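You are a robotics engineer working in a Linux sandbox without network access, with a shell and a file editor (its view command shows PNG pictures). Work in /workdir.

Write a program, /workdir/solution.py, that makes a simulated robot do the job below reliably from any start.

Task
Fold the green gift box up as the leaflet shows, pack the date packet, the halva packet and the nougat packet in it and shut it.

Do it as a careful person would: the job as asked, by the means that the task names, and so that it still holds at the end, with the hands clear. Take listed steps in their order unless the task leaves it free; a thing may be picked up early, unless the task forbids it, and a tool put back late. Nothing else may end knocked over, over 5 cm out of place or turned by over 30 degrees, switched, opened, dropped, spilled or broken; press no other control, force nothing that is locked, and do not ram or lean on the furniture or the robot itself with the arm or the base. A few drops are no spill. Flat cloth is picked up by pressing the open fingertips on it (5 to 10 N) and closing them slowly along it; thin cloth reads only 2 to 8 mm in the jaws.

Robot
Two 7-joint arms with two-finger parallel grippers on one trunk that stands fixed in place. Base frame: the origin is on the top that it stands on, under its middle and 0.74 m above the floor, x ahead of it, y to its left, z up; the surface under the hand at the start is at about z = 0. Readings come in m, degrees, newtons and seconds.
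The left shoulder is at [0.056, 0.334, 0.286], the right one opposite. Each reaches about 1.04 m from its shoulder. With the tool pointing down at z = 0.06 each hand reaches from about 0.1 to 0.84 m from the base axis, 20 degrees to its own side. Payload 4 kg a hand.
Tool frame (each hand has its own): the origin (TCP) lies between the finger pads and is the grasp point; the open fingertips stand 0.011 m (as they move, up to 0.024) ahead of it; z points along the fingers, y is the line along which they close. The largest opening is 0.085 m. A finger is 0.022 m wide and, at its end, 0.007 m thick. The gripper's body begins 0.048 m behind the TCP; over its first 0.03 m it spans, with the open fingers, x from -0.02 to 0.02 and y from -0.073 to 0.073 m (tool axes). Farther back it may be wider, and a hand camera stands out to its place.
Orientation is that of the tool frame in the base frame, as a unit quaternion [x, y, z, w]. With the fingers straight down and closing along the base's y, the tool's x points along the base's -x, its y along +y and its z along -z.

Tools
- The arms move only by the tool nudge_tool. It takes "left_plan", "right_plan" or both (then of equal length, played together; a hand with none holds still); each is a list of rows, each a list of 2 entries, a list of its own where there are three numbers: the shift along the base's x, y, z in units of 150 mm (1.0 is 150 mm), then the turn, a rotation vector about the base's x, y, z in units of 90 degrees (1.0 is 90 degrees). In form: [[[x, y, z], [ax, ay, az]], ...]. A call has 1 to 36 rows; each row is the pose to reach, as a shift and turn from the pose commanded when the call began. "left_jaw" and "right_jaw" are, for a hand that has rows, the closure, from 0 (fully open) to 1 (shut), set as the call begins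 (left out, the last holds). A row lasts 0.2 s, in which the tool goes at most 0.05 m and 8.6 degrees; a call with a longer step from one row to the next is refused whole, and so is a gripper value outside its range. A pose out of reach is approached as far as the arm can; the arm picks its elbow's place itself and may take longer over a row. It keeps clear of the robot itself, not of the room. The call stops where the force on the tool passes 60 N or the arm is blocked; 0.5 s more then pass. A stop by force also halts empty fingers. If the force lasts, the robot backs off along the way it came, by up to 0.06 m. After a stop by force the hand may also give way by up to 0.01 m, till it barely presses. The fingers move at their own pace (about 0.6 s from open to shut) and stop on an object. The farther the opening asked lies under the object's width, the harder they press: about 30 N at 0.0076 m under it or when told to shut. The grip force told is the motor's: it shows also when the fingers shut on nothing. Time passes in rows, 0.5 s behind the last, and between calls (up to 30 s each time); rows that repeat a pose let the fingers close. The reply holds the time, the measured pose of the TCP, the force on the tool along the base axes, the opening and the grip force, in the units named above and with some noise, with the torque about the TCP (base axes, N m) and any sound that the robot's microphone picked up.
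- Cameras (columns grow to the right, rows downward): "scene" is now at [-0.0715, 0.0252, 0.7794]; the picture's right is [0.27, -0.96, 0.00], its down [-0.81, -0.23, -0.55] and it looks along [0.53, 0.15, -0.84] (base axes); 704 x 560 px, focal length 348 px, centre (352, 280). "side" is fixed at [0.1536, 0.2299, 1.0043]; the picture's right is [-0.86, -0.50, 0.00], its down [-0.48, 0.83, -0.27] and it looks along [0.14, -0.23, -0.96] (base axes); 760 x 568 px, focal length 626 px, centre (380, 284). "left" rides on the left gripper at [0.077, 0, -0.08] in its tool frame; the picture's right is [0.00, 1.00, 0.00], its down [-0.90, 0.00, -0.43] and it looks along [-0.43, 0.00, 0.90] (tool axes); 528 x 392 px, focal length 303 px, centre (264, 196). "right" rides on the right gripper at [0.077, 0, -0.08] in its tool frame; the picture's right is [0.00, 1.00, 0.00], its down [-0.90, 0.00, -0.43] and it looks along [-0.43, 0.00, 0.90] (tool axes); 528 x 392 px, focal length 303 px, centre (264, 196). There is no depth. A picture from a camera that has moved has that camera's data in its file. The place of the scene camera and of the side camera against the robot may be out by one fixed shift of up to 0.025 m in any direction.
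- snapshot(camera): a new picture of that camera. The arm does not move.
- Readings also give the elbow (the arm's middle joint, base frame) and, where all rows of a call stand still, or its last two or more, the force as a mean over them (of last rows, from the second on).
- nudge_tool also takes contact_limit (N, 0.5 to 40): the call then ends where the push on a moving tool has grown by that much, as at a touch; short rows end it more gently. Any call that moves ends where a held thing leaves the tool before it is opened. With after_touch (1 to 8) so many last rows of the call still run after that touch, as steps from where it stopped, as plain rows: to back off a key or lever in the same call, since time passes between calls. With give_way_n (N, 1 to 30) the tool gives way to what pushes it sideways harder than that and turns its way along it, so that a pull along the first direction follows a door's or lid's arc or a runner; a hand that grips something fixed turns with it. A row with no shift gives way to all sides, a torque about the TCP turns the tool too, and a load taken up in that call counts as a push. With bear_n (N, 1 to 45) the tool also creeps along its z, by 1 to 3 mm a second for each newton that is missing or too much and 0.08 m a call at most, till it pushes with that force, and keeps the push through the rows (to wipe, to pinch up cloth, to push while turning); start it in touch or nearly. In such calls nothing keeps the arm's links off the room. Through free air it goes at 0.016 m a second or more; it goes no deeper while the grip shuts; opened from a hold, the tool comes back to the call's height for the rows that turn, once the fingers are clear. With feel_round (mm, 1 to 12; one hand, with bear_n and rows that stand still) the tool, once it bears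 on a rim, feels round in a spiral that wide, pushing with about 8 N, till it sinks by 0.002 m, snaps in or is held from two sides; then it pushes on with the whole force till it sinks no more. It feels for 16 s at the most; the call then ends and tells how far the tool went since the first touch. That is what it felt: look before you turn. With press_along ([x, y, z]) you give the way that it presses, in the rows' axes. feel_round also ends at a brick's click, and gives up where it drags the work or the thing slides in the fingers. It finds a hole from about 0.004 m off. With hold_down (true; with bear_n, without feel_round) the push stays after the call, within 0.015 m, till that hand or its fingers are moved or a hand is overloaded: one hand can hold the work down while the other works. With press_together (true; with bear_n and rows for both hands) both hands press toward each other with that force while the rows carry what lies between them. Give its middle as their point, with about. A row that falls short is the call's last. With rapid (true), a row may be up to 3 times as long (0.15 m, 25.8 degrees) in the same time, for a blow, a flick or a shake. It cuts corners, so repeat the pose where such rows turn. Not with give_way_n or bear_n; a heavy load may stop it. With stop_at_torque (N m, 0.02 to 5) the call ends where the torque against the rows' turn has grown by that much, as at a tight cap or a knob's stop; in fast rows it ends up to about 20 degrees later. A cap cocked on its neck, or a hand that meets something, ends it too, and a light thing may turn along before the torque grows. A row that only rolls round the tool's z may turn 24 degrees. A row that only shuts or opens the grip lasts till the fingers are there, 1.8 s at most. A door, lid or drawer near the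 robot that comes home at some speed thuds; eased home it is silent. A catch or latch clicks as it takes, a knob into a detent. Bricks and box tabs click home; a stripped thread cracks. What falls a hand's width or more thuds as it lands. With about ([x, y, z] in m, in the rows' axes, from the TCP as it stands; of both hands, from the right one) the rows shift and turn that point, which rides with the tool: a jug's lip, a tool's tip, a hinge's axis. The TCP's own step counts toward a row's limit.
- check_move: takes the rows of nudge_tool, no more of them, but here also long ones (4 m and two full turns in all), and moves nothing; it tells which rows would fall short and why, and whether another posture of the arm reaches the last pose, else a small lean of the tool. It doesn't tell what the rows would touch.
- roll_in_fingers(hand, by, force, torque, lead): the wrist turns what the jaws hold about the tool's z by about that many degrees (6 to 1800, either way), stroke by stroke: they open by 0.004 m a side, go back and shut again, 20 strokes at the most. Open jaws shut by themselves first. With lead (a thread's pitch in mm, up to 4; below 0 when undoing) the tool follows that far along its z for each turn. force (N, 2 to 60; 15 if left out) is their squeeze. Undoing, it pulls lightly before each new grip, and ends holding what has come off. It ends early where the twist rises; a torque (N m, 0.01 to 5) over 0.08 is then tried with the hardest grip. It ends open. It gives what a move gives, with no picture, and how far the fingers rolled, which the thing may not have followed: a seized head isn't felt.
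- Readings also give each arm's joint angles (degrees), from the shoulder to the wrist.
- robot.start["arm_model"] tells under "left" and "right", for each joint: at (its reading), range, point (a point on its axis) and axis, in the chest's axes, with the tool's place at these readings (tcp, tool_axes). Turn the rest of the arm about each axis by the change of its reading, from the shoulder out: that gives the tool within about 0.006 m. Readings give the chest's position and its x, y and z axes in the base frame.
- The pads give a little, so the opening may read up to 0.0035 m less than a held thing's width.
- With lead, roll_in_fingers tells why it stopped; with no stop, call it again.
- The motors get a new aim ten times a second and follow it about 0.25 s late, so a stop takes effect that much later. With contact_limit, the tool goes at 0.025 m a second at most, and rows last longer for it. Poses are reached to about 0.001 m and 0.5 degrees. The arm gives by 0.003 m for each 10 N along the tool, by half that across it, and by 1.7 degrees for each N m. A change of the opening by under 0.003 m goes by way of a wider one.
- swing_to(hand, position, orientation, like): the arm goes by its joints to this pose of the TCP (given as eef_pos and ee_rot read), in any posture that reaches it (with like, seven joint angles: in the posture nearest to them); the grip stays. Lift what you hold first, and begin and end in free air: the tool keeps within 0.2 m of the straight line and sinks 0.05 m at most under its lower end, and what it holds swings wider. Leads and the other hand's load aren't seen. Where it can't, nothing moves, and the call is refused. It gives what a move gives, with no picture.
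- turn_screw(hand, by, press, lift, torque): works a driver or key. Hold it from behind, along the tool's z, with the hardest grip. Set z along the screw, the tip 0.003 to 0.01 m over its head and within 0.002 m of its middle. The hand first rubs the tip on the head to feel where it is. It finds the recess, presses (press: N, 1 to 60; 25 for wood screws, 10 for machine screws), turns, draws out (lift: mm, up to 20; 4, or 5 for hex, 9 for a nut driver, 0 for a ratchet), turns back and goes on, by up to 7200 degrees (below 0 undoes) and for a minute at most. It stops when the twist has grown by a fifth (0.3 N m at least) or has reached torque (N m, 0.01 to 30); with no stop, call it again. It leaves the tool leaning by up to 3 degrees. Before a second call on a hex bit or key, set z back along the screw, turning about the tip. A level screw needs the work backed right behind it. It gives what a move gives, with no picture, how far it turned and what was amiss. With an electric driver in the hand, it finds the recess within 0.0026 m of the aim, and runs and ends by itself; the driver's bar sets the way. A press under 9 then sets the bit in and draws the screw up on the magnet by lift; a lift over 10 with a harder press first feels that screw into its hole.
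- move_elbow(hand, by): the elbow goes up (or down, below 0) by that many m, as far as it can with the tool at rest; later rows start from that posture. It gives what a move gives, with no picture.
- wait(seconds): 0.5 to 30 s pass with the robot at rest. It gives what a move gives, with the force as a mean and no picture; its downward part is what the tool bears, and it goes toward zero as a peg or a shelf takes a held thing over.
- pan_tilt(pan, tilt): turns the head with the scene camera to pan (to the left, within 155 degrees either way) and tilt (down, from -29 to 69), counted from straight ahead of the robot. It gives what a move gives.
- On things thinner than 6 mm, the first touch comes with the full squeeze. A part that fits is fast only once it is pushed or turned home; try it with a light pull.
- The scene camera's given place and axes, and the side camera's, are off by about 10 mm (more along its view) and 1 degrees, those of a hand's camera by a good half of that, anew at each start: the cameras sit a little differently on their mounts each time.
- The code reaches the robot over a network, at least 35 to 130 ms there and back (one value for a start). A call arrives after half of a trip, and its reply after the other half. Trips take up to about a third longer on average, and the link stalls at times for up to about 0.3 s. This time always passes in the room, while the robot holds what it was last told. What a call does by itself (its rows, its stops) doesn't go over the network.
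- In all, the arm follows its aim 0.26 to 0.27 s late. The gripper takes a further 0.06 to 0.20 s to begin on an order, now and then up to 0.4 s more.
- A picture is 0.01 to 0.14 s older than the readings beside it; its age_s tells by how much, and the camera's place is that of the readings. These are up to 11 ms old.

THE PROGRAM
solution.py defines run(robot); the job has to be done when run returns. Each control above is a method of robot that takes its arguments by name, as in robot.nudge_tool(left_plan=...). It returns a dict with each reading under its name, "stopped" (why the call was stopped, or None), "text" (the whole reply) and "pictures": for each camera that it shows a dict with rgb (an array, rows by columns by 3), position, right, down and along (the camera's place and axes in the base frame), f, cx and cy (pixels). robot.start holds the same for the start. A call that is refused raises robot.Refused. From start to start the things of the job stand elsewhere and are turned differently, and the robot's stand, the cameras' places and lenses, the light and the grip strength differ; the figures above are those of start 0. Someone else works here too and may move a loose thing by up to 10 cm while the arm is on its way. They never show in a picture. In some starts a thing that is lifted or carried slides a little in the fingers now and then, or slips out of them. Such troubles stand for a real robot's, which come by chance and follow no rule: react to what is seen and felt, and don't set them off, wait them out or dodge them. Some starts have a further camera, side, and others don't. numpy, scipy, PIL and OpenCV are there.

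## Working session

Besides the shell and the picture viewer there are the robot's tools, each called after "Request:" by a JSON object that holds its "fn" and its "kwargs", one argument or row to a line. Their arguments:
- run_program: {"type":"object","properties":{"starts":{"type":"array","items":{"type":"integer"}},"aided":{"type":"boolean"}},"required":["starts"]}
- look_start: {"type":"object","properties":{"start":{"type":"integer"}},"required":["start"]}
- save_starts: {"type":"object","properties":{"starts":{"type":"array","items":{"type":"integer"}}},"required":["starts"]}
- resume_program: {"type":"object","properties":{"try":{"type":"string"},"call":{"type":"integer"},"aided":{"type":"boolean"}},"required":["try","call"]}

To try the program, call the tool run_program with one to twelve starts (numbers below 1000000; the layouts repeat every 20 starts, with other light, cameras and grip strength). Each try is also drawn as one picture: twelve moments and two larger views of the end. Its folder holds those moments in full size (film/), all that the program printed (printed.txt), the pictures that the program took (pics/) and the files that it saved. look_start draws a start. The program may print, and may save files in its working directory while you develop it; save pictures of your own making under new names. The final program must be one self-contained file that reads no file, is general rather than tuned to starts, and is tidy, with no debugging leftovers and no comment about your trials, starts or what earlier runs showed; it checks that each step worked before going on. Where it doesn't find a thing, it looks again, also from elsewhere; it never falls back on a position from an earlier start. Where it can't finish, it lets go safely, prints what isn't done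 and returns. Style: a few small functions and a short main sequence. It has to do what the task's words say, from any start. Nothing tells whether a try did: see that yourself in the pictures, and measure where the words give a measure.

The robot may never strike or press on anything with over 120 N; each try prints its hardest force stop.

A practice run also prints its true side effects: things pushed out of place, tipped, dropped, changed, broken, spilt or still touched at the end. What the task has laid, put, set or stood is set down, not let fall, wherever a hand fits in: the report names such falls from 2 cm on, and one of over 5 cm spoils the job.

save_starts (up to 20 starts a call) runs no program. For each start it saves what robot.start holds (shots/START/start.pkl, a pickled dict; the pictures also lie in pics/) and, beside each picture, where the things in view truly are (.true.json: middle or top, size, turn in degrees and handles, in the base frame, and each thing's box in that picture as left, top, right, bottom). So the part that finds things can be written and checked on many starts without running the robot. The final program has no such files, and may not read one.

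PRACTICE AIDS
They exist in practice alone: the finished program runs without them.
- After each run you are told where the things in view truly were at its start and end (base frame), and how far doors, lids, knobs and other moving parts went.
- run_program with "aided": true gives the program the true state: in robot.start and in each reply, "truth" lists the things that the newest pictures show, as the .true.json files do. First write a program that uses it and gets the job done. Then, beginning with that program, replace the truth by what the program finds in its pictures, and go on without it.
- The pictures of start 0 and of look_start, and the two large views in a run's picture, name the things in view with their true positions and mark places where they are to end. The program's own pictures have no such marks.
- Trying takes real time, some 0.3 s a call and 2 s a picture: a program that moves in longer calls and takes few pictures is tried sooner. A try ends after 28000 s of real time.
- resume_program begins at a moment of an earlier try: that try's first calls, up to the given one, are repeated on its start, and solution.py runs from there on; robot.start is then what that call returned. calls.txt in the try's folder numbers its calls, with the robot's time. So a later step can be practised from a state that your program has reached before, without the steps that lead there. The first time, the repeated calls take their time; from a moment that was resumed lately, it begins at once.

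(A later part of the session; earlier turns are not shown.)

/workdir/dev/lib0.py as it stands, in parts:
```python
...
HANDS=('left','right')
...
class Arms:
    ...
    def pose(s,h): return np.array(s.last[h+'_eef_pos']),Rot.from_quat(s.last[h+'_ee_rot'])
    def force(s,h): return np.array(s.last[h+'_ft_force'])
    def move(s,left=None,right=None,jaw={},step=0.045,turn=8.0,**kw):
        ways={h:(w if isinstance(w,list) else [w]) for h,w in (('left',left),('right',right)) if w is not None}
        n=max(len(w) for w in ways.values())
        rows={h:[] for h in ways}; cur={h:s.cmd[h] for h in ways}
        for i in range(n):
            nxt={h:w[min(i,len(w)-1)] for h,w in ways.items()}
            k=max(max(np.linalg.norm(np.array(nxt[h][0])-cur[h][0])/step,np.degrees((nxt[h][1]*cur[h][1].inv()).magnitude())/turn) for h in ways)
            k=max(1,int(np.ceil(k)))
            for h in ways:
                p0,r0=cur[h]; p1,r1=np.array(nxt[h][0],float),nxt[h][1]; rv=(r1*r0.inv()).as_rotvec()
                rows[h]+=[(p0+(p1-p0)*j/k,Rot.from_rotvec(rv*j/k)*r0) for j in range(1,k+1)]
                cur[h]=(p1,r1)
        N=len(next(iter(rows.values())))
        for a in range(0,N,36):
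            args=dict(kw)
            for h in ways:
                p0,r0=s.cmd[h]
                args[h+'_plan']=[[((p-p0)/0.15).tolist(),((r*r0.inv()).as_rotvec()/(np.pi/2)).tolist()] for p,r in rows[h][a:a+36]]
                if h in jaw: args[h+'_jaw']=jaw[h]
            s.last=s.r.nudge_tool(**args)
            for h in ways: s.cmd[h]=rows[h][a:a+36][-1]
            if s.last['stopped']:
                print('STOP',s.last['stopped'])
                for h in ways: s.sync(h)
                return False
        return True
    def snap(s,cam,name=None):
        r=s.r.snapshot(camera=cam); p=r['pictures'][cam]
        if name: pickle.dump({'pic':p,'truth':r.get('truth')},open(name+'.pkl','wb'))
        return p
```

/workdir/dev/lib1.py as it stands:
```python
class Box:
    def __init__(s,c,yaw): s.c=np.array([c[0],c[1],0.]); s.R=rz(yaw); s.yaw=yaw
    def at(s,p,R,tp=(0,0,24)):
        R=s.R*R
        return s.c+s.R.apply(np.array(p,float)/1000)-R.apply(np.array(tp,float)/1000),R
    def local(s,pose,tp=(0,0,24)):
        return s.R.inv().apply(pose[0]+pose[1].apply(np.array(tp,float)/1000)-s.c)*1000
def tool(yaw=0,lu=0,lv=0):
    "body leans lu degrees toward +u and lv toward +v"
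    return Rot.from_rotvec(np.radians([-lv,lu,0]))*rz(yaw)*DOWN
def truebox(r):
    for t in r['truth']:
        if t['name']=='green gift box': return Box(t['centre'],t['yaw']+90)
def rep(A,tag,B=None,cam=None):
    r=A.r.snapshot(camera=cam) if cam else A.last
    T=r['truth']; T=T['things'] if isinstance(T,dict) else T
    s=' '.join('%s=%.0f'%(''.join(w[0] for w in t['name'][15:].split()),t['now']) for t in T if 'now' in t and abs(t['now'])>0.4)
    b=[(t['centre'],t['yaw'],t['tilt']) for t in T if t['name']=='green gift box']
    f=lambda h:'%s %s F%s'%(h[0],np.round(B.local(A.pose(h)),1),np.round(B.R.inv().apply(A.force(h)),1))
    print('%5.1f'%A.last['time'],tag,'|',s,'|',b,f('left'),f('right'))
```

```bash
cd /workdir; head -60 runs/004_start0/printed.txt | grep -v -E "chest|head|elbow" | cut -c1-200; ls runs/004_start0/pics runs/004_start0/film
```

```text
  4.1 above |  | [([0.296, 0.107, 0.002], -93.0, 0)] l [21.3 58.6 15.9] F[-0.1 -0.3 -0.2] r [-133.4  -41.9   15.2] F[ 0.2 -0.2 -0.5]
STOP stopped in row 8 (right hand): the force on the tool changed by as much as was asked; the commanded pose now lies on the row's line, as far along as the tool got
  6.3 touch |  | [([0.296, 0.107, 0.002], -93.0, 0)] l [21.3 59.1 16.1] F[-0.   0.3 -0.2] r [-134.9  -40.7    0.1] F[-1.  -0.2  1.7]
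time: 6.3
left_eef_pos: [0.3208, 0.175, 0.0379]
left_ee_rot: [0.024, 0.976, -0.216, -0.005]
left_ft_force: [0.0, 0.3, -0.2]
left_wrist_torque: [0.01, 0.02, 0.03]
left_opening: 0.0002
left_gripper_force: 24.0
left_joint angles: [-25.6, 44.0, -42.5, 138.9, 40.8, 4.6, 134.9]
right_eef_pos: [0.1592, 0.0735, 0.0241]
right_ee_rot: [-0.688, 0.725, -0.001, -0.001]
right_ft_force: [-1.0, -0.1, 1.7]
right_wrist_torque: [-0.01, 0.0, -0.03]
right_opening: 0.0
right_gripper_force: 24.1
right_joint angles: [50.6, 46.9, -38.3, 111.3, 46.5, 38.7, 148.6]
right joints allow a turn about the tool's z of: [330.0, -40.0]
stopped in row 8 (right hand): the force on the tool changed by as much as was asked; the commanded pose now lies on the row's line, as far along as the tool got
STOP stopped in row 7 (left hand): the force on the tool changed by as much as was asked; the commanded pose now lies on the row's line, as far along as the tool got
  8.3 touch |  | [([0.296, 0.107, 0.002], -93.0, 0)] l [21.4 59.4  4.6] F[0.6 0.8 0.8] r [-134.7  -40.4    0.1] F[ 0.3 -0.5  0.1]
  9.7 bear |  | [([0.296, 0.107, 0.002], -93.0, 0)] l [21.5 59.3  3.5] F[-1.8  1.6 11.2] r [-134.8  -40.4    0.1] F[-0.7  0.2 -0.2]
time: 9.7
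left_eef_pos: [0.321, 0.1752, 0.0253]
left_ee_rot: [0.024, 0.976, -0.216, -0.004]
left_ft_force: [-1.7, 1.7, 11.2]
left_mean force: [-0.67, 2.55, 9.4]
left_still pressing with: 12
left_wrist_torque: [0.0, 0.04, 0.0]
left_opening: 0.0002
left_gripper_force: 23.6
left_joint angles: [-22.4, 45.0, -37.8, 139.3, 42.0, 1.1, 134.8]
right_eef_pos: [0.1593, 0.0738, 0.0241]
right_ee_rot: [-0.688, 0.725, -0.001, -0.001]
right_ft_force: [-0.7, 0.2, -0.2]
right_mean force: [-0.09, 0.01, 0.14]
right_wrist_torque: [0.0, 0.01, -0.02]
right_opening: 0.0
right_gripper_force: 24.3
right_joint angles: [50.6, 46.9, -38.3, 111.3, 46.5, 38.6, 148.6]
left joints allow a turn about the tool's z of: [170.0, -360.0]
 10.6 up |  | [([0.296, 0.107, 0.002], -93.0, 0)] l [21.4 59.1  3.5] F[-0.8  4.6 10.3] r [-134.7  -40.4    0.1] F[0.4 0.9 0.8]
 11.8 in |  | [([0.296, 0.107, 0.002], -93.0, 0)] l [21.4 59.1  3.5] F[-0.8  4.6 10.5] r [-125.9  -40.1    0.5] F[ 0.  -0.4 -0.1]
 13.0 in |  | [([0.296, 0.106, 0.002], -93.0, 0)] l [21.4 59.   3.5] F[-0.7  3.9  8.4] r [-125.   -39.7    0.3] F[-0.1 -0.2  1.1]
 14.2 in |  | [([0.296, 0.106, 0.002], -93.0, 0)] l [21.4 59.   3.5] F[-0.7  4.7 10.9] r [-123.8  -40.4    0.4] F[ 0.3  0.  -0.4]
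 15.5 in |  | [([0.296, 0.106, 0.002], -93.0, 0)] l [21.4 58.9  3.5] F[ 0.5  2.6 10.9] r [-122.5  -39.8    0.6] F[-0.5  0.5  0.7]
 16.7 in |  | [([0.296, 0.106, 0.002], -93.0, 0)] l [21.5 58.9  3.5] F[-0.   4.5 10.8] r [-122.6  -40.9    1.4] F[ 0.1 -1.1  1.7]
 17.9 arc 3 |  | [([0.296, 0.106, 0.002], -93.0, 0)] l [21.5 58.9  3.5] F[-0.3  4.  10.1] r [-122.3  -40.7    3.6] F[-1.1  0.4  0.6]
 19.2 arc 6 |  | [([0.296, 0.106, 0.002], -93.0, 0)] l [21.5 58.8  3.5] F[0.  3.8 9.9] r [-121.6  -40.6    5.6] F[ 0.6  0.  -0.5]
runs/004_start0/film:
00_0s.png
01_6s.png
02_6s.png
03_12s.png
04_18s.png
05_18s.png
06_23s.png
07_23s.png
08_29s.png
09_29s.png
10_29s.png
11_29s.png

runs/004_start0/pics:
000_left.json
000_left.png
000_right.json
000_right.png
000_scene.json
000_scene.png
000_side.json
000_side.png
003_side.json
003_side.png
019_side.json
019_side.png
027_side.json
027_side.png
028_scene.json
028_scene.png
```

```bash
cd /workdir/dev; cat > e3.py <<'EOF'
import time
def run(robot):
    t0=time.time()
    A=Arms(robot); B=truebox(robot.start)
    H=tool(0,0,10)
    T=tool(90,0,0)
    A.move(left=B.at([20,60,100],H),right=B.at([-135,-40,100],T),jaw={'left':1,'right':1})
    A.move(left=B.at([20,60,8],H),right=B.at([-130,-40,5],T)); rep(A,'above',B,'side')
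    A.move(left=[A.cmd['left']]*6,bear_n=15,hold_down=True)
    A.move(right=B.at([-130,-40,0.7],T))
    print(time.time()-t0)
    for u in (-122,-121,-120):
        A.move(right=[B.at([u,-40,0.7],T)]*3); rep(A,'in',B)
    for a in (3,6,10,20,30,45,60):
        r=np.radians(a)
        A.move(right=[B.at([-59-6-55*np.cos(r),-40,0.7+50*np.sin(r)],T)]*3,step=0.004); rep(A,'arc %d'%a,B)
    print(time.time()-t0)
    for u in (-66,-80,-90):
        A.move(right=[B.at([u,-40,45],T)]*3,step=0.01); rep(A,'u %d'%u,B)
    A.snap('side')
    print(time.time()-t0)
EOF
sed -i "s/print('STOP',s.last\['stopped'\])/print('STOP',s.last['stopped'][:90])/" lib0.py
cat lib0.py lib1.py e3.py > ../solution.py
```

```text
(no output)
```

Request:
{"fn": "run_program", "kwargs": {
  "starts": [0],
  "aided": true
}}

```text
start 0: the program ran to its end; ended at 26 s after 19 calls; force stops 0; side effects: gift box is still touched; picture: runs/005_start0/film.png
truly, at the start (base frame, m): green gift box middle [0.296, 0.107, 0.002], turned -93.0 degrees; date packet middle [0.484, 0.315, 0.011], turned 0.0 degrees; green gift box inside top [0.3, 0.107, 0.003], turned -93.0 degrees; halva packet middle [0.55, -0.092, 0.01], turned -25.0 degrees; nougat packet middle [0.166, -0.127, 0.01], turned -169.0 degrees; brass thumb nut middle [0.495, -0.205, 0.007], turned 0.0 degrees; green gift box right lid wing middle [0.466, -0.01, 0.002], turned to 0.0 degrees (shut 90.0, open 0.0); tea glass middle [0.42, -0.28, 0.038], turned 0.0 degrees; green gift box right back ear middle [0.376, -0.018, 0.002], turned to 0.0 degrees (shut 90.0, open 0.0); wooden handle bar middle [0.335, -0.2, 0.007], turned 0.0 degrees; tea glass middle [0.5, -0.285, 0.038], turned 0.0 degrees;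 green gift box right inner wall middle [0.286, -0.084, 0.002], turned to 0.0 degrees (shut 90.0, open 0.0); green gift box right wall top middle [0.287, -0.053, 0.002], turned to 0.0 degrees (shut 90.0, open 0.0); green gift box left lid wing middle [0.477, 0.206, 0.002], turned to 0.0 degrees (shut 90.0, open 0.0); green gift box right outer wall middle [0.289, -0.02, 0.002], turned to -0.0 degrees (shut 90.0, open 0.0); green gift box left back ear middle [0.388, 0.223, 0.002], turned to 0.0 degrees (shut 90.0, open 0.0)
truly, at the end (base frame, m): green gift box middle [0.296, 0.107, 0.002], turned -93.0 degrees; date packet middle [0.484, 0.315, 0.011], turned 0.0 degrees; green gift box inside top [0.3, 0.107, 0.003], turned -93.0 degrees; halva packet middle [0.55, -0.092, 0.01], turned -25.0 degrees; nougat packet middle [0.166, -0.127, 0.01], turned -169.0 degrees; green gift box left outer wall middle [0.302, 0.234, 0.002], turned to 0.0 degrees (shut 90.0, open 0.0); green gift box front wall middle [0.208, 0.111, 0.002], turned to 0.0 degrees (shut 90.0, open 0.0); green gift box left back ear middle [0.388, 0.223, 0.002], turned to 0.0 degrees (shut 90.0, open 0.0); green gift box back wall middle [0.384, 0.102, 0.002], turned to 0.0 degrees (shut 90.0, open 0.0); green gift box left wall top middle [0.304, 0.267, 0.002], turned to -0.0 degrees (shut 90.0, open 0.0); green gift box right front ear middle [0.203, -0.01, 0.002], turned to -0.0 degrees (shut 90.0, open 0.0); green gift box left front ear middle [0.215, 0.232, 0.002], turned to 0.0 degrees (shut 90.0, open 0.0); green gift box left inner wall middle [0.305, 0.298, 0.002], turned to -0.0 degrees (shut 90.0, open 0.0); green gift box right outer wall middle [0.289, -0.02, 0.002], turned to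 0.0 degrees (shut 90.0, open 0.0); green gift box left lid wing middle [0.476, 0.206, 0.002], turned to 0.0 degrees (shut 90.0, open 0.0); green gift box right wall top middle [0.287, -0.053, 0.002], turned to -0.0 degrees (shut 90.0, open 0.0)
truly, parts that move: green gift box right lid wing turns from 90 (shut) to 0 (open) degrees: 0 at the start, 0 to 0 on the way, 0 at the end; green gift box right back ear turns from 90 (shut) to 0 (open) degrees: 0 at the start, 0 to 0 on the way, 0 at the end; green gift box right inner wall turns from 90 (shut) to 0 (open) degrees: 0 at the start, 0 to 0 on the way, 0 at the end; green gift box right wall top turns from 90 (shut) to 0 (open) degrees: 0 at the start, 0 to 0 on the way, -0 at the end; green gift box left lid wing turns from 90 (shut) to 0 (open) degrees: 0 at the start, 0 to 0 on the way, 0 at the end; green gift box right outer wall turns from 90 (shut) to 0 (open) degrees: -0 at the start, -0 to -0 on the way, 0 at the end; green gift box left back ear turns from 90 (shut) to 0 (open) degrees: 0 at the start, 0 to 0 on the way, 0 at the end; green gift box front wall turns from 90 (shut) to 0 (open) degrees: 0 at the start, 0 to 0 on the way, 0 at the end
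  4.2 above |  | [([0.296, 0.107, 0.002], -93.0, 0)] l [21.2 60.3  7. ] F[-0.4  0.1 -0.2] r [-129.3  -41.2    5.1] F[ 0.2 -0.3 -0.2]
13.831127643585205
  8.2 in |  | [([0.296, 0.107, 0.002], -93.0, 0)] l [22.2 58.9  2.7] F[ 1.2  2.6 16. ] r [-122.2  -41.1    2. ] F[-1.5 -0.5  2. ]
  9.5 in |  | [([0.296, 0.107, 0.002], -93.0, 0)] l [22.2 58.9  2.7] F[ 0.8  1.7 16.3] r [-121.8  -41.     2.1] F[-2.1 -0.3  4.2]
 10.7 in |  | [([0.296, 0.107, 0.002], -93.0, 0)] l [22.2 58.9  2.7] F[-0.   2.6 16.2] r [-120.6  -40.7    2.3] F[-2.2 -1.7  4.7]
 11.9 arc 3 |  | [([0.296, 0.107, 0.002], -93.0, 0)] l [22.2 58.9  2.7] F[ 0.5  2.5 15.9] r [-119.4  -40.2    3.6] F[-0.4  0.6 -0.4]
 13.2 arc 6 |  | [([0.296, 0.107, 0.002], -93.0, 0)] l [22.2 58.9  2.7] F[-0.9  1.4 17.1] r [-119.4  -40.6    6.4] F[-0.6 -0.2 -0.1]
 14.4 arc 10 |  | [([0.296, 0.107, 0.002], -93.0, 0)] l [22.2 58.9  2.7] F[ 0.1  2.6 16.3] r [-119.6  -40.6    9.5] F[1.6 0.5 0. ]
 16.0 arc 20 |  | [([0.296, 0.107, 0.002], -93.0, 0)] l [22.2 58.9  2.7] F[ 0.7  2.9 16.5] r [-116.6  -40.4   17.4] F[ 0.1 -0.9  0.5]
 17.7 arc 30 |  | [([0.296, 0.107, 0.002], -93.0, 0)] l [22.2 58.9  2.7] F[ 0.5  2.4 15.8] r [-112.2  -39.9   25.6] F[-1.1  0.4  0.6]
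 19.5 arc 45 |  | [([0.296, 0.107, 0.002], -93.0, 0)] l [22.2 58.9  2.7] F[ 0.8  2.3 15.8] r [-104.2  -39.8   36.1] F[ 0.6  0.  -0.5]
 21.3 arc 60 |  | [([0.296, 0.107, 0.002], -93.0, 0)] l [22.2 58.9  2.7] F[ 0.3  2.9 16.1] r [-92.5 -40.4  43.8] F[-0.2 -0.   0. ]
48.88059401512146
 23.0 u -66 |  | [([0.296, 0.107, 0.002], -93.0, 0)] l [22.2 58.9  2.7] F[-0.6  3.3 16.2] r [-65.6 -40.7  45.1] F[-0.7 -0.2  0.2]
 24.4 u -80 |  | [([0.296, 0.107, 0.002], -93.0, 0)] l [22.2 58.8  2.7] F[ 0.5  2.1 16.5] r [-79.9 -40.1  45.2] F[ 0.  -0.4  0.8]
 25.6 u -90 |  | [([0.296, 0.107, 0.002], -93.0, 0)] l [22.2 58.8  2.7] F[-0.3  3.6 15.8] r [-90.5 -41.4  45.2] F[ 0.6 -0.2 -0.2]
60.17705011367798
```

```bash
cd /workdir/dev; python3 - <<'EOF'
s=open('lib1.py').read()
s=s[:s.index('def rep')]+'''def angles(r):
    return {''.join(w[0] for w in t['name'][15:].split()):t['now'] for t in r['truth'] if 'now' in t}
def rep(A,tag,B=None,cam=None,hands=HANDS,tp=(0,0,24),box=True):
    r=A.r.snapshot(camera=cam) if cam else A.last
    s=' '.join('%s=%.0f'%(k,v) for k,v in sorted(angles(r).items()) if abs(v)>0.4)
    b=''.join('box %s %.0f t%.0f'%(np.round(B.R.inv().apply(t['centre']-B.c)*1000).astype(int),t['yaw']+90-B.yaw,t['tilt']) for t in r['truth'] if t['name']=='green gift box' and box)
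    F=lambda h:A.last.get(h+'_mean force',A.force(h))
    fm=lambda v,n=1:','.join('%.*f'%(n,x) for x in v)
    f=lambda h:'%s(%s) F(%s)'%(h[0],fm(B.local(A.pose(h),tp)),fm(B.R.inv().apply(F(h))))
    print('%.0f'%A.last['time'],tag,'|',s,'|',b,*[f(h) for h in hands])
'''
open('lib1.py','w').write(s)
EOF
cat > e4.py <<'EOF'
def run(robot):
    A=Arms(robot); B=truebox(robot.start)
    H=tool(0,0,10)
    A.move(left=B.at([20,70,100],H),right=B.at([-135,-40,100],tool(90)),jaw={'left':1,'right':1})
    A.move(left=B.at([20,70,6],H),right=B.at([-130,-40,15],tool(90))); A.snap('side')
    A.move(left=[A.cmd['left']]*4,bear_n=15,hold_down=True)
    for name,T,tp,z,jaw in [('back pressed',tool(90),(0,7,24),-1,1),('side',tool(0),(-11,0,24),0,1),('side over',tool(0,15),(-11,0,24),0,1),('side under',tool(0,-4),(-11,0,24),0.5,1),('inner',tool(90,-4),(0,-42.5,11),0.3,0)]:
        if T.apply([0,1,0])[0]<-.5: tp=(tp[0],-tp[1],tp[2])
        A.move(right=B.at([-121,-40,15],T,tp),jaw={'right':jaw})
        A.move(right=[B.at([-121,-40,z],T,tp)]*3); rep(A,name,B,hands=['right'],tp=tp,box=False)
        for u in (-116,-114.5,-113):
            A.move(right=[B.at([u,-40,z],T,tp)]*3); rep(A,' in %s'%u,B,hands=['right'],tp=tp,box=False)
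        for zz in (2,6):
            A.move(right=[B.at([-113,-40,zz],T,tp)]*3); rep(A,' up %s'%zz,B,hands=['right'],tp=tp,box=False)
    A.snap('right')
EOF
cat lib0.py lib1.py e4.py > ../solution.py
```

```text
(no output)
```

Request:
{"fn": "run_program", "kwargs": {
  "starts": [0],
  "aided": true
}}

```text
start 0: the program ran to its end; ended at 52 s after 40 calls; force stops 0; side effects: gift box is still touched; picture: runs/006_start0/film.png
truly, at the start (base frame, m): green gift box middle [0.296, 0.107, 0.002], turned -93.0 degrees; date packet middle [0.484, 0.315, 0.011], turned 0.0 degrees; green gift box inside top [0.3, 0.107, 0.003], turned -93.0 degrees; halva packet middle [0.55, -0.092, 0.01], turned -25.0 degrees; nougat packet middle [0.166, -0.127, 0.01], turned -169.0 degrees; brass thumb nut middle [0.495, -0.205, 0.007], turned 0.0 degrees; green gift box right lid wing middle [0.466, -0.01, 0.002], turned to 0.0 degrees (shut 90.0, open 0.0); tea glass middle [0.42, -0.28, 0.038], turned 0.0 degrees; green gift box right back ear middle [0.376, -0.018, 0.002], turned to 0.0 degrees (shut 90.0, open 0.0); wooden handle bar middle [0.335, -0.2, 0.007], turned 0.0 degrees; tea glass middle [0.5, -0.285, 0.038], turned 0.0 degrees; green gift box right inner wall middle [0.286, -0.084, 0.002], turned to 0.0 degrees (shut 90.0, open 0.0); green gift box right wall top middle [0.287, -0.053, 0.002], turned to 0.0 degrees (shut 90.0, open 0.0); green gift box left lid wing middle [0.477, 0.206, 0.002], turned to 0.0 degrees (shut 90.0, open 0.0); green gift box right outer wall middle [0.289, -0.02, 0.002], turned to -0.0 degrees (shut 90.0, open 0.0); green gift box left back ear middle [0.388, 0.223, 0.002], turned to 0.0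 degrees (shut 90.0, open 0.0)
truly, at the end (base frame, m): green gift box middle [0.299, 0.105, 0.002], turned -91.0 degrees; date packet middle [0.484, 0.315, 0.011], turned 0.0 degrees; green gift box inside top [0.303, 0.105, 0.003], turned -91.0 degrees; halva packet middle [0.55, -0.092, 0.01], turned -25.0 degrees; nougat packet middle [0.166, -0.127, 0.01], turned -169.0 degrees; green gift box front wall middle [0.211, 0.108, 0.002], turned to 1.3 degrees (shut 90.0, open 0.0); green gift box left outer wall middle [0.302, 0.233, 0.002], turned to 0.0 degrees (shut 90.0, open 0.0); green gift box left back ear middle [0.388, 0.224, 0.002], turned to 0.0 degrees (shut 90.0, open 0.0); green gift box right front ear middle [0.209, -0.013, 0.002], turned to -0.0 degrees (shut 90.0, open 0.0); green gift box left wall top middle [0.302, 0.265, 0.002], turned to -0.0 degrees (shut 90.0, open 0.0); green gift box back wall middle [0.387, 0.103, 0.002], turned to 0.0 degrees (shut 90.0, open 0.0); green gift box right outer wall middle [0.295, -0.022, 0.002], turned to -0.0 degrees (shut 90.0, open 0.0); green gift box left front ear middle [0.215, 0.229, 0.002], turned to 0.0 degrees (shut 90.0, open 0.0); green gift box left inner wall middle [0.303, 0.297, 0.002], turned to -0.0 degrees (shut 90.0, open 0.0); green gift box right wall top middle [0.295, -0.054, 0.002], turned to -0.0 degrees (shut 90.0, open 0.0); green gift box left lid wing middle [0.477, 0.209, 0.002], turned to 0.0 degrees (shut 90.0, open 0.0)
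truly, parts that move: green gift box right lid wing turns from 90 (shut) to 0 (open) degrees: 0 at the start, 0 to 0 on the way, 0 at the end; green gift box right back ear turns from 90 (shut) to 0 (open) degrees: 0 at the start, 0 to 0 on the way, 0 at the end; green gift box right inner wall turns from 90 (shut) to 0 (open) degrees: 0 at the start, 0 to 0 on the way, 0 at the end; green gift box right wall top turns from 90 (shut) to 0 (open) degrees: 0 at the start, 0 to 0 on the way, -0 at the end; green gift box left lid wing turns from 90 (shut) to 0 (open) degrees: 0 at the start, 0 to 0 on the way, 0 at the end; green gift box right outer wall turns from 90 (shut) to 0 (open) degrees: -0 at the start, -0 to -0 on the way, -0 at the end; green gift box left back ear turns from 90 (shut) to 0 (open) degrees: 0 at the start, 0 to 0 on the way, 0 at the end; green gift box left outer wall turns from 90 (shut) to 0 (open) degrees: -0 at the start, -0 to -0 on the way, 0 at the end
8 back pressed |  |  r(-120.1,-41.4,0.0) F(-0.2,-0.3,2.4)
9  in -116 |  |  r(-116.5,-40.8,-0.0) F(-1.5,-0.3,3.1)
10  in -114.5 |  |  r(-116.1,-40.8,-0.0) F(-3.0,-0.1,3.1)
12  in -113 |  |  r(-115.8,-41.1,-0.2) F(-4.6,-1.0,3.6)
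13  up 2 | fw=1 |  r(-114.3,-41.9,0.6) F(-3.1,-1.0,0.1)
14  up 6 | fw=1 |  r(-113.0,-41.1,5.9) F(-0.5,0.1,0.0)
18 side | fw=1 |  r(-121.9,-40.4,1.1) F(-0.1,-0.0,0.1)
20  in -116 | fw=1 |  r(-116.4,-41.1,0.2) F(-0.0,0.4,0.0)
21  in -114.5 | fw=1 |  r(-115.4,-40.8,0.1) F(-2.1,-0.3,0.1)
22  in -113 | fw=0 |  r(-114.9,-41.1,-0.1) F(-3.5,-0.9,0.0)
23  up 2 | fw=2 |  r(-114.9,-41.1,1.2) F(-3.5,-1.0,-0.7)
25  up 6 | fw=4 |  r(-114.2,-41.5,5.4) F(-2.6,-0.4,-0.6)
27 side over | fw=1 |  r(-120.9,-40.8,-0.1) F(-0.3,-0.4,1.0)
28  in -116 | fw=1 |  r(-116.0,-40.9,-0.1) F(-1.0,-0.0,3.1)
29  in -114.5 | fw=1 |  r(-115.3,-40.6,-0.1) F(-2.4,-0.9,3.7)
31  in -113 |  |  r(-114.6,-40.8,-0.2) F(-4.4,-0.1,1.4)
32  up 2 | fw=1 |  r(-113.8,-40.9,1.7) F(-3.1,-0.3,-0.6)
33  up 6 | fw=1 |  r(-112.5,-40.7,6.5) F(-0.3,-0.2,-0.2)
36 side under | fw=1 |  r(-120.4,-40.1,1.6) F(-0.1,-0.3,0.3)
37  in -116 | fw=1 |  r(-116.4,-39.7,1.5) F(-0.5,-0.1,2.0)
38  in -114.5 | fw=1 |  r(-115.2,-40.1,1.2) F(-1.5,0.4,2.6)
39  in -113 | fw=1 |  r(-113.3,-40.7,1.2) F(-1.3,-0.3,0.8)
41  up 2 | fw=1 |  r(-113.5,-40.6,2.4) F(-0.6,0.0,-0.1)
42  up 6 | fw=1 |  r(-113.4,-40.6,6.3) F(0.1,0.1,0.1)
46 inner | fw=1 |  r(-120.5,-40.6,0.1) F(0.1,-0.1,-0.2)
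47  in -116 | fw=1 |  r(-115.0,-40.3,0.4) F(0.2,-0.0,0.8)
49  in -114.5 | fw=1 |  r(-114.0,-40.0,0.2) F(0.0,-0.2,0.5)
50  in -113 | fw=1 |  r(-113.4,-40.2,0.4) F(-2.0,0.9,0.0)
51  up 2 | fw=2 |  r(-113.6,-40.9,1.6) F(-1.2,0.0,-0.5)
52  up 6 | fw=1 |  r(-112.8,-40.9,5.9) F(-0.1,-0.2,0.2)
```

```bash
cd /workdir/dev; cat > e5.py <<'EOF'
def run(robot):
    A=Arms(robot); B=truebox(robot.start)
    H=tool(0,0,12); T=tool(0,0,0); tp=(-11,0,24); v=-50
    A.move(left=B.at([30,70,100],H),right=B.at([-125,v,100],T,tp),jaw={'left':1,'right':1})
    A.move(left=B.at([30,70,6],H),right=B.at([-122,v,10],T,tp)); A.snap('side')
    A.move(left=[A.cmd['left']]*6,bear_n=30,hold_down=True)
    R=lambda t:rep(A,t,B,hands=['right'],tp=tp)
    A.move(right=[B.at([-121,v,-0.3],T,tp)]*2)
    A.move(right=[B.at([-112,v,-0.3],T,tp)]*3,step=0.004); R('in')
    def P(a):
        r=np.radians(a); return B.at([-59-57*np.cos(r)+4,v,-0.3+55*np.sin(r)],T,tp)
    for a0,a1 in((0,10),(10,20),(20,30),(30,40)):
        A.move(right=[P(a) for a in np.linspace(a0,a1,4)[1:]]+[P(a1)]*2); R('arc %d'%a1)
    for u in (-85,-61,-50,-38,-25,-12):
        z=35 if u<-30 else 25
        A.move(right=[B.at([u,v,z],T,tp)]*3,step=0.012); R('push %d'%u)
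        A.move(right=[B.at([-110,v,z],T,tp)],step=0.03); R('  back')
    A.last=robot.wait(seconds=5); R('wait')
    A.snap('scene')
EOF
cat lib0.py lib1.py e5.py > ../solution.py
```

```text
(no output)
```

Request:
{"fn": "run_program", "kwargs": {
  "starts": [0],
  "aided": true
}}

```text
start 0: the program ran to its end; ended at 41 s after 24 calls; force stops 0; side effects: gift box is still touched; picture: runs/007_start0/film.png
truly, at the start (base frame, m): green gift box middle [0.296, 0.107, 0.002], turned -93.0 degrees; date packet middle [0.484, 0.315, 0.011], turned 0.0 degrees; green gift box inside top [0.3, 0.107, 0.003], turned -93.0 degrees; halva packet middle [0.55, -0.092, 0.01], turned -25.0 degrees; nougat packet middle [0.166, -0.127, 0.01], turned -169.0 degrees; brass thumb nut middle [0.495, -0.205, 0.007], turned 0.0 degrees; green gift box right lid wing middle [0.466, -0.01, 0.002], turned to 0.0 degrees (shut 90.0, open 0.0); tea glass middle [0.42, -0.28, 0.038], turned 0.0 degrees; green gift box right back ear middle [0.376, -0.018, 0.002], turned to 0.0 degrees (shut 90.0, open 0.0); wooden handle bar middle [0.335, -0.2, 0.007], turned 0.0 degrees; tea glass middle [0.5, -0.285, 0.038], turned 0.0 degrees; green gift box right inner wall middle [0.286, -0.084, 0.002], turned to 0.0 degrees (shut 90.0, open 0.0); green gift box right wall top middle [0.287, -0.053, 0.002], turned to 0.0 degrees (shut 90.0, open 0.0); green gift box left lid wing middle [0.477, 0.206, 0.002], turned to 0.0 degrees (shut 90.0, open 0.0); green gift box right outer wall middle [0.289, -0.02, 0.002], turned to -0.0 degrees (shut 90.0, open 0.0); green gift box left back ear middle [0.388, 0.223, 0.002], turned to 0.0 degrees (shut 90.0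, open 0.0)
truly, at the end (base frame, m): green gift box middle [0.297, 0.106, 0.002], turned -92.0 degrees; date packet middle [0.484, 0.315, 0.011], turned 0.0 degrees; green gift box inside top [0.301, 0.105, 0.003], turned -92.0 degrees; halva packet middle [0.55, -0.092, 0.01], turned -25.0 degrees; nougat packet middle [0.166, -0.127, 0.01], turned -169.0 degrees; green gift box left outer wall middle [0.302, 0.233, 0.002], turned to 0.1 degrees (shut 90.0, open 0.0); green gift box front wall middle [0.21, 0.109, 0.002], turned to 0.3 degrees (shut 90.0, open 0.0); green gift box left back ear middle [0.388, 0.223, 0.002], turned to 0.1 degrees (shut 90.0, open 0.0); green gift box left wall top middle [0.303, 0.265, 0.002], turned to -0.0 degrees (shut 90.0, open 0.0); green gift box right front ear middle [0.206, -0.012, 0.002], turned to 0.0 degrees (shut 90.0, open 0.0); green gift box back wall middle [0.385, 0.102, 0.002], turned to 0.0 degrees (shut 90.0, open 0.0); green gift box left inner wall middle [0.304, 0.297, 0.002], turned to -0.0 degrees (shut 90.0, open 0.0); green gift box left front ear middle [0.215, 0.23, 0.002], turned to 0.0 degrees (shut 90.0, open 0.0); green gift box left lid wing middle [0.477, 0.207, 0.002], turned to 0.0 degrees (shut 90.0, open 0.0); green gift box right outer wall middle [0.293, -0.022, 0.002], turned to -0.0 degrees (shut 90.0, open 0.0); green gift box lid middle [0.472, 0.099, 0.002], turned to -0.0 degrees (shut 90.0, open 0.0)
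truly, parts that move: green gift box right lid wing turns from 90 (shut) to 0 (open) degrees: 0 at the start, 0 to 0 on the way, 0 at the end; green gift box right back ear turns from 90 (shut) to 0 (open) degrees: 0 at the start, 0 to 0 on the way, -0 at the end; green gift box right inner wall turns from 90 (shut) to 0 (open) degrees: 0 at the start, 0 to 0 on the way, 0 at the end; green gift box right wall top turns from 90 (shut) to 0 (open) degrees: 0 at the start, 0 to 0 on the way, -0 at the end; green gift box left lid wing turns from 90 (shut) to 0 (open) degrees: 0 at the start, 0 to 0 on the way, 0 at the end; green gift box right outer wall turns from 90 (shut) to 0 (open) degrees: -0 at the start, -0 to -0 on the way, -0 at the end; green gift box left back ear turns from 90 (shut) to 0 (open) degrees: 0 at the start, 0 to 0.1 on the way, 0.1 at the end; green gift box left outer wall turns from 90 (shut) to 0 (open) degrees: -0 at the start, -0 to 0.1 on the way, 0.1 at the end
9 in |  | box [0 0 2] 0 t0 r(-116.9,-51.4,0.5) F(-7.9,-1.8,2.8)
10 arc 10 | fw=6 | box [ 1 -1  2] 1 t0 r(-114.6,-52.2,7.1) F(-4.9,-1.9,-1.3)
12 arc 20 |  | box [ 1 -1  2] 1 t0 r(-109.1,-49.6,19.1) F(0.2,-0.1,0.0)
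14 arc 30 |  | box [ 1 -1  2] 1 t0 r(-104.6,-49.6,27.5) F(0.0,-0.2,0.1)
15 arc 40 |  | box [ 1 -1  2] 1 t0 r(-99.2,-50.1,35.5) F(0.2,0.2,-0.0)
17 push -85 |  | box [ 1 -1  2] 1 t0 r(-85.3,-50.4,34.9) F(-0.1,0.2,-0.1)
18   back |  | box [ 1 -1  2] 1 t0 r(-111.6,-51.0,36.2) F(-0.3,0.5,0.0)
20 push -61 |  | box [ 1 -1  2] 1 t0 r(-62.0,-51.0,35.3) F(0.0,-0.1,0.4)
20   back |  | box [ 1 -1  2] 1 t0 r(-110.4,-51.0,34.9) F(-0.2,-0.0,-0.4)
23 push -50 |  | box [ 1 -1  2] 1 t0 r(-50.4,-51.0,35.8) F(0.4,-0.1,0.2)
24   back |  | box [ 1 -1  2] 1 t0 r(-109.9,-51.2,35.7) F(-0.4,0.7,0.8)
26 push -38 |  | box [ 1 -1  2] 1 t0 r(-38.4,-50.9,35.8) F(0.2,-0.0,0.2)
28   back |  | box [ 1 -1  2] 1 t0 r(-110.5,-50.7,35.7) F(-0.1,0.8,0.1)
30 push -25 |  | box [ 1 -1  2] 1 t0 r(-25.8,-51.0,26.1) F(0.0,-0.0,0.3)
31   back |  | box [ 1 -1  2] 1 t0 r(-109.2,-50.8,25.4) F(-0.1,0.5,-0.4)
34 push -12 |  | box [ 1 -1  2] 1 t0 r(-13.0,-49.7,25.6) F(0.5,-0.2,0.0)
36   back |  | box [ 1 -1  2] 1 t0 r(-110.9,-50.5,24.7) F(0.4,-0.1,-0.1)
41 wait |  | box [ 1 -1  2] 1 t0 r(-110.9,-50.1,25.0) F(-0.0,0.0,0.1)
```

```bash
cd /workdir/dev; cat > e6.py <<'EOF'
def run(robot):
    A=Arms(robot); B=truebox(robot.start)
    H=tool(0,10,15); v=-30
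    A.move(left=B.at([40,-10,100],H),right=B.at([-145,v,100],tool(0)),jaw={'left':1,'right':1})
    A.move(left=B.at([40,-10,8],H),right=B.at([-145,v,15],tool(0))); A.snap('side')
    A.move(left=[A.cmd['left']]*6,bear_n=30,hold_down=True); rep(A,'hold',B)
    for name,yaw,l0,roll,tp,jaw,inter in [('side',0,0,0,(-11,0,24),1,5),('side roll',0,0,-1.5,(-11,0,24),1,5),('back roll',90,0,-1.5,(0,-7,24),1,5)]:
        R=lambda t:rep(A,t,B,hands=['right'],tp=tp)
        T=tool(yaw,l0)
        A.move(right=B.at([-122,v,8],T,tp),jaw={'right':jaw})
        A.move(right=[B.at([-121,v,-0.8],T,tp)]*2)
        A.move(right=[B.at([-116+inter,v,-0.8],T,tp)]*3,step=0.004); R(name)
        def P(a):
            r=np.radians(a); return B.at([-59-57*np.cos(r)+inter+min(a,10)*0.2,v,-0.8+55*np.sin(r)],tool(yaw,l0+roll*min(a,16)),tp)
        for a0,a1 in((0,4),(4,8),(8,14),(14,22),(22,32)):
            A.move(right=[P(a) for a in np.linspace(a0,a1,3)[1:]]+[P(a1)]*2); R('arc %d'%a1)
            if angles(A.last)['fw']<1 and a1>4: break
        else: break
    T=tool(yaw,-20)
    if angles(A.last)['fw']>10:
      for u in (-85,-61,-50,-38,-25,-12):
        z=35 if u<-30 else 25
        A.move(right=[B.at([u,v,z],T,tp)]*3,step=0.012); R('push %d'%u)
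        A.move(right=[B.at([-110,v,z],T,tp)],step=0.03); R('  back')
      A.last=robot.wait(seconds=5); R('wait')
    A.snap('scene')
EOF
cat lib0.py lib1.py e6.py > ../solution.py
```

```text
(no output)
```

Request:
{"fn": "run_program", "kwargs": {
  "starts": [0],
  "aided": true
}}

```text
start 0: the program ran to its end; ended at 43 s after 26 calls; force stops 0; side effects: gift box is still touched; picture: runs/008_start0/film.png
truly, at the start (base frame, m): green gift box middle [0.296, 0.107, 0.002], turned -93.0 degrees; date packet middle [0.484, 0.315, 0.011], turned 0.0 degrees; green gift box inside top [0.3, 0.107, 0.003], turned -93.0 degrees; halva packet middle [0.55, -0.092, 0.01], turned -25.0 degrees; nougat packet middle [0.166, -0.127, 0.01], turned -169.0 degrees; brass thumb nut middle [0.495, -0.205, 0.007], turned 0.0 degrees; green gift box right lid wing middle [0.466, -0.01, 0.002], turned to 0.0 degrees (shut 90.0, open 0.0); tea glass middle [0.42, -0.28, 0.038], turned 0.0 degrees; green gift box right back ear middle [0.376, -0.018, 0.002], turned to 0.0 degrees (shut 90.0, open 0.0); wooden handle bar middle [0.335, -0.2, 0.007], turned 0.0 degrees; tea glass middle [0.5, -0.285, 0.038], turned 0.0 degrees; green gift box right inner wall middle [0.286, -0.084, 0.002], turned to 0.0 degrees (shut 90.0, open 0.0); green gift box right wall top middle [0.287, -0.053, 0.002], turned to 0.0 degrees (shut 90.0, open 0.0); green gift box left lid wing middle [0.477, 0.206, 0.002], turned to 0.0 degrees (shut 90.0, open 0.0); green gift box right outer wall middle [0.289, -0.02, 0.002], turned to -0.0 degrees (shut 90.0, open 0.0); green gift box left back ear middle [0.388, 0.223, 0.002], turned to 0.0 degrees (shut 90.0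, open 0.0)
truly, at the end (base frame, m): green gift box middle [0.303, 0.104, 0.002], turned -94.0 degrees; date packet middle [0.484, 0.315, 0.011], turned 0.0 degrees; halva packet middle [0.55, -0.092, 0.01], turned -25.0 degrees; nougat packet middle [0.166, -0.127, 0.01], turned -169.0 degrees; green gift box back wall middle [0.391, 0.098, 0.002], turned to 0.2 degrees (shut 90.0, open 0.0); green gift box front wall middle [0.216, 0.109, 0.006], turned to 9.4 degrees (shut 90.0, open 0.0); green gift box right front ear middle [0.21, -0.012, 0.006], turned to -0.0 degrees (shut 90.0, open 0.0); green gift box right back ear middle [0.382, -0.022, 0.002], turned to 0.6 degrees (shut 90.0, open 0.0); green gift box right outer wall middle [0.295, -0.024, 0.002], turned to 0.8 degrees (shut 90.0, open 0.0); green gift box lid middle [0.477, 0.093, 0.002], turned to -0.3 degrees (shut 90.0, open 0.0); green gift box left back ear middle [0.397, 0.219, 0.002], turned to 0.2 degrees (shut 90.0, open 0.0); green gift box left outer wall middle [0.311, 0.231, 0.002], turned to 0.4 degrees (shut 90.0, open 0.0); green gift box left front ear middle [0.225, 0.23, 0.006], turned to -0.0 degrees (shut 90.0, open 0.0); green gift box right wall top middle [0.293, -0.056, 0.002], turned to -0.0 degrees (shut 90.0, open 0.0); green gift box right lid wing middle [0.472, -0.015, 0.002], turned to 0.1 degrees (shut 90.0, open 0.0); green gift box left wall top middle [0.313, 0.263, 0.002], turned to -0.0 degrees (shut 90.0, open 0.0)
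truly, parts that move: green gift box right lid wing turns from 90 (shut) to 0 (open) degrees: 0 at the start, 0 to 0.1 on the way, 0.1 at the end; green gift box right back ear turns from 90 (shut) to 0 (open) degrees: 0 at the start, 0 to 0.6 on the way, 0.6 at the end; green gift box right inner wall turns from 90 (shut) to 0 (open) degrees: 0 at the start, 0 to 0 on the way, 0 at the end; green gift box right wall top turns from 90 (shut) to 0 (open) degrees: 0 at the start, 0 to 0 on the way, -0 at the end; green gift box left lid wing turns from 90 (shut) to 0 (open) degrees: 0 at the start, 0 to 0 on the way, 0 at the end; green gift box right outer wall turns from 90 (shut) to 0 (open) degrees: -0 at the start, -0 to 0.8 on the way, 0.8 at the end; green gift box left back ear turns from 90 (shut) to 0 (open) degrees: 0 at the start, 0 to 0.2 on the way, 0.2 at the end; green gift box back wall turns from 90 (shut) to 0 (open) degrees: -0 at the start, -0 to 5.3 on the way, 0.2 at the end
6 hold |  | box [0 0 2] 0 t0 l(41.2,-10.4,4.0) F(-0.5,6.9,22.2) r(-144.4,-31.0,15.1) F(-0.0,-0.1,0.1)
9 side |  | box [0 0 2] 0 t0 r(-117.1,-30.6,-0.1) F(-9.8,-1.1,5.8)
11 arc 4 | fw=2 | box [ 0 -1  2] 0 t0 r(-116.7,-31.3,1.6) F(-10.1,-1.2,-0.5)
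12 arc 8 | fw=5 | box [ 0 -1  2] 0 t0 r(-116.1,-31.6,5.0) F(-11.1,-1.3,-0.9)
14 arc 14 | bw=2 fw=6 | box [ 1 -1  3] 0 t2 r(-115.1,-31.3,11.7) F(-11.2,-2.0,-0.1)
15 arc 22 | bw=4 fw=8 low=1 row=0 | box [ 1 -1  5] 0 t3 r(-113.8,-31.8,18.2) F(-13.2,-2.1,-0.2)
17 arc 32 | bw=5 fw=11 low=1 row=1 | box [ 2 -2  7] 0 t5 r(-112.1,-31.8,27.1) F(-15.6,-3.4,0.7)
18 push -85 | fw=9 rbe=1 row=1 | box [ 8 -3  2] 0 t0 r(-85.4,-29.8,34.9) F(0.3,0.3,-0.1)
19   back | fw=9 rbe=1 row=1 | box [ 8 -3  2] 0 t0 r(-109.6,-31.1,34.2) F(0.2,0.5,0.3)
21 push -61 | fw=9 rbe=1 row=1 | box [ 8 -3  2] 0 t0 r(-61.0,-30.7,35.3) F(-0.0,0.0,-0.2)
22   back | fw=9 rbe=1 row=1 | box [ 8 -3  2] 0 t0 r(-110.8,-31.0,35.5) F(-0.3,-0.6,-0.1)
24 push -50 | fw=9 rbe=1 row=1 | box [ 8 -3  2] -1 t0 r(-49.8,-30.5,35.5) F(0.1,0.1,-0.0)
25   back | fw=9 rbe=1 row=1 | box [ 8 -3  2] -1 t0 r(-110.8,-30.8,34.8) F(-0.2,0.3,0.3)
28 push -38 | fw=9 rbe=1 row=1 | box [ 8 -3  2] -1 t0 r(-38.0,-32.1,36.1) F(0.3,-0.2,-0.0)
29   back | fw=9 rbe=1 row=1 | box [ 8 -3  2] -1 t0 r(-109.5,-31.4,34.8) F(0.9,-0.4,0.2)
32 push -25 | fw=9 rbe=1 row=1 | box [ 8 -3  2] -1 t0 r(-25.8,-30.0,25.2) F(-0.0,0.3,-0.2)
33   back | fw=9 rbe=1 row=1 | box [ 8 -3  2] -1 t0 r(-111.2,-29.4,24.4) F(0.3,0.5,-0.2)
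36 push -12 | fw=9 rbe=1 row=1 | box [ 7 -3  2] -1 t0 r(-12.2,-30.0,24.5) F(0.2,-0.1,0.2)
37   back | fw=9 rbe=1 row=1 | box [ 7 -3  2] -1 t0 r(-109.0,-30.2,25.4) F(-0.7,-0.2,-1.4)
43 wait | fw=9 rbe=1 row=1 | box [ 7 -3  2] -1 t0 r(-108.9,-30.2,25.4) F(0.1,0.1,0.0)
```

```bash
cd /workdir/dev; cat > e7.py <<'EOF'
def run(robot):
    A=Arms(robot); B=truebox(robot.start)
    H=tool(0,10,15); v=-30
    A.move(left=B.at([8,10,100],H),right=B.at([-145,v,100],tool(0)),jaw={'left':1,'right':1})
    A.move(left=B.at([8,10,5],H),right=B.at([-135,v,10],tool(0))); A.snap('side')
    A.move(left=[A.cmd['left']]*6,bear_n=30,hold_down=True); rep(A,'hold',B)
    yaw,tp,inter=0,(-11,0,24),4
    R=lambda t:rep(A,t,B,hands=['right'],tp=tp)
    T=tool(yaw)
    A.move(right=[B.at([-121,v,-0.8],T,tp)]*2)
    A.move(right=[B.at([-116+inter,v,-0.8],T,tp)]*3,step=0.004); R('in')
    def P(a):
        r=np.radians(a); return B.at([-59-57*np.cos(r)+inter,v,-0.8+54*np.sin(r)],tool(yaw,-min(a,20)),tp)
    for a0,a1 in((0,8),(8,16),(16,25),(25,35)):
        A.move(right=[P(a) for a in np.linspace(a0,a1,3)[1:]]+[P(a1)]*2); R('arc %d'%a1)
    T=tool(yaw,-20)
    if angles(A.last)['fw']>15:
      for u in (-85,-61,-50,-38,-25,-12):
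        z=32 if u<-30 else 25
        A.move(right=[B.at([u,v,z],T,tp)]*3,step=0.012); R('push %d'%u)
        A.move(right=[B.at([-110,v,z],T,tp)],step=0.03); R('  back')
      A.last=robot.wait(seconds=5); R('wait')
    A.snap('scene')
EOF
cat lib0.py lib1.py e7.py > ../solution.py
```

```text
(no output)
```

Request:
{"fn": "run_program", "kwargs": {
  "starts": [0],
  "aided": true
}}

```text
start 0: the program ran to its end; ended at 14 s after 11 calls; force stops 0; side effects: gift box is still touched; picture: runs/009_start0/film.png
truly, at the start (base frame, m): green gift box middle [0.296, 0.107, 0.002], turned -93.0 degrees; date packet middle [0.484, 0.315, 0.011], turned 0.0 degrees; green gift box inside top [0.3, 0.107, 0.003], turned -93.0 degrees; halva packet middle [0.55, -0.092, 0.01], turned -25.0 degrees; nougat packet middle [0.166, -0.127, 0.01], turned -169.0 degrees; brass thumb nut middle [0.495, -0.205, 0.007], turned 0.0 degrees; green gift box right lid wing middle [0.466, -0.01, 0.002], turned to 0.0 degrees (shut 90.0, open 0.0); tea glass middle [0.42, -0.28, 0.038], turned 0.0 degrees; green gift box right back ear middle [0.376, -0.018, 0.002], turned to 0.0 degrees (shut 90.0, open 0.0); wooden handle bar middle [0.335, -0.2, 0.007], turned 0.0 degrees; tea glass middle [0.5, -0.285, 0.038], turned 0.0 degrees; green gift box right inner wall middle [0.286, -0.084, 0.002], turned to 0.0 degrees (shut 90.0, open 0.0); green gift box right wall top middle [0.287, -0.053, 0.002], turned to 0.0 degrees (shut 90.0, open 0.0); green gift box left lid wing middle [0.477, 0.206, 0.002], turned to 0.0 degrees (shut 90.0, open 0.0); green gift box right outer wall middle [0.289, -0.02, 0.002], turned to -0.0 degrees (shut 90.0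, open 0.0); green gift box left back ear middle [0.388, 0.223, 0.002], turned to 0.0 degrees (shut 90.0, open 0.0)
truly, at the end (base frame, m): green gift box middle [0.296, 0.106, 0.002], turned -93.0 degrees; date packet middle [0.484, 0.315, 0.011], turned 0.0 degrees; halva packet middle [0.55, -0.092, 0.01], turned -25.0 degrees; nougat packet middle [0.166, -0.127, 0.01], turned -169.0 degrees; green gift box front wall middle [0.209, 0.11, 0.002], turned to 0.0 degrees (shut 90.0, open 0.0); green gift box back wall middle [0.384, 0.102, 0.002], turned to 0.0 degrees (shut 90.0, open 0.0); green gift box right front ear middle [0.204, -0.01, 0.002], turned to 0.0 degrees (shut 90.0, open 0.0); green gift box left outer wall middle [0.302, 0.234, 0.002], turned to 0.0 degrees (shut 90.0, open 0.0); green gift box left back ear middle [0.388, 0.223, 0.002], turned to 0.0 degrees (shut 90.0, open 0.0); green gift box left wall top middle [0.304, 0.266, 0.002], turned to -0.0 degrees (shut 90.0, open 0.0); green gift box right outer wall middle [0.29, -0.021, 0.002], turned to 0.0 degrees (shut 90.0, open 0.0); green gift box left front ear middle [0.215, 0.231, 0.002], turned to 0.0 degrees (shut 90.0, open 0.0); green gift box right back ear middle [0.377, -0.019, 0.002], turned to 0.0 degrees (shut 90.0, open 0.0); green gift box lid middle [0.47, 0.098, 0.002], turned to -0.0 degrees (shut 90.0, open 0.0); green gift box left inner wall middle [0.305, 0.298, 0.002], turned to -0.0 degrees (shut 90.0, open 0.0); green gift box right wall top middle [0.289, -0.053, 0.002], turned to -0.0 degrees (shut 90.0, open 0.0)
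truly, parts that move: green gift box right lid wing turns from 90 (shut) to 0 (open) degrees: 0 at the start, 0 to 0 on the way, 0 at the end; green gift box right back ear turns from 90 (shut) to 0 (open) degrees: 0 at the start, 0 to 0 on the way, 0 at the end; green gift box right inner wall turns from 90 (shut) to 0 (open) degrees: 0 at the start, 0 to 0 on the way, 0 at the end; green gift box right wall top turns from 90 (shut) to 0 (open) degrees: 0 at the start, 0 to 0 on the way, -0 at the end; green gift box left lid wing turns from 90 (shut) to 0 (open) degrees: 0 at the start, 0 to 0 on the way, 0 at the end; green gift box right outer wall turns from 90 (shut) to 0 (open) degrees: -0 at the start, -0 to -0 on the way, 0 at the end; green gift box left back ear turns from 90 (shut) to 0 (open) degrees: 0 at the start, 0 to 0 on the way, 0 at the end; green gift box front wall turns from 90 (shut) to 0 (open) degrees: 0 at the start, 0 to 4.9 on the way, 0 at the end
6 hold |  | box [0 0 2] 0 t0 l(9.2,10.4,4.3) F(-0.9,6.5,25.2) r(-134.3,-31.3,10.0) F(-0.0,0.2,-0.3)
8 in |  | box [0 0 2] 0 t0 r(-117.2,-31.0,0.0) F(-7.3,-1.7,3.0)
10 arc 8 | fw=5 | box [0 0 2] 0 t0 r(-116.6,-31.2,4.9) F(-7.2,-1.1,-1.5)
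11 arc 16 |  | box [ 0 -1  2] 0 t0 r(-110.5,-30.2,14.5) F(-0.3,-0.3,-0.2)
13 arc 25 |  | box [ 0 -1  2] 0 t0 r(-106.8,-29.9,22.4) F(0.0,-0.2,0.1)
14 arc 35 |  | box [ 0 -1  2] 0 t0 r(-102.3,-30.1,31.3) F(0.2,0.0,0.3)
```

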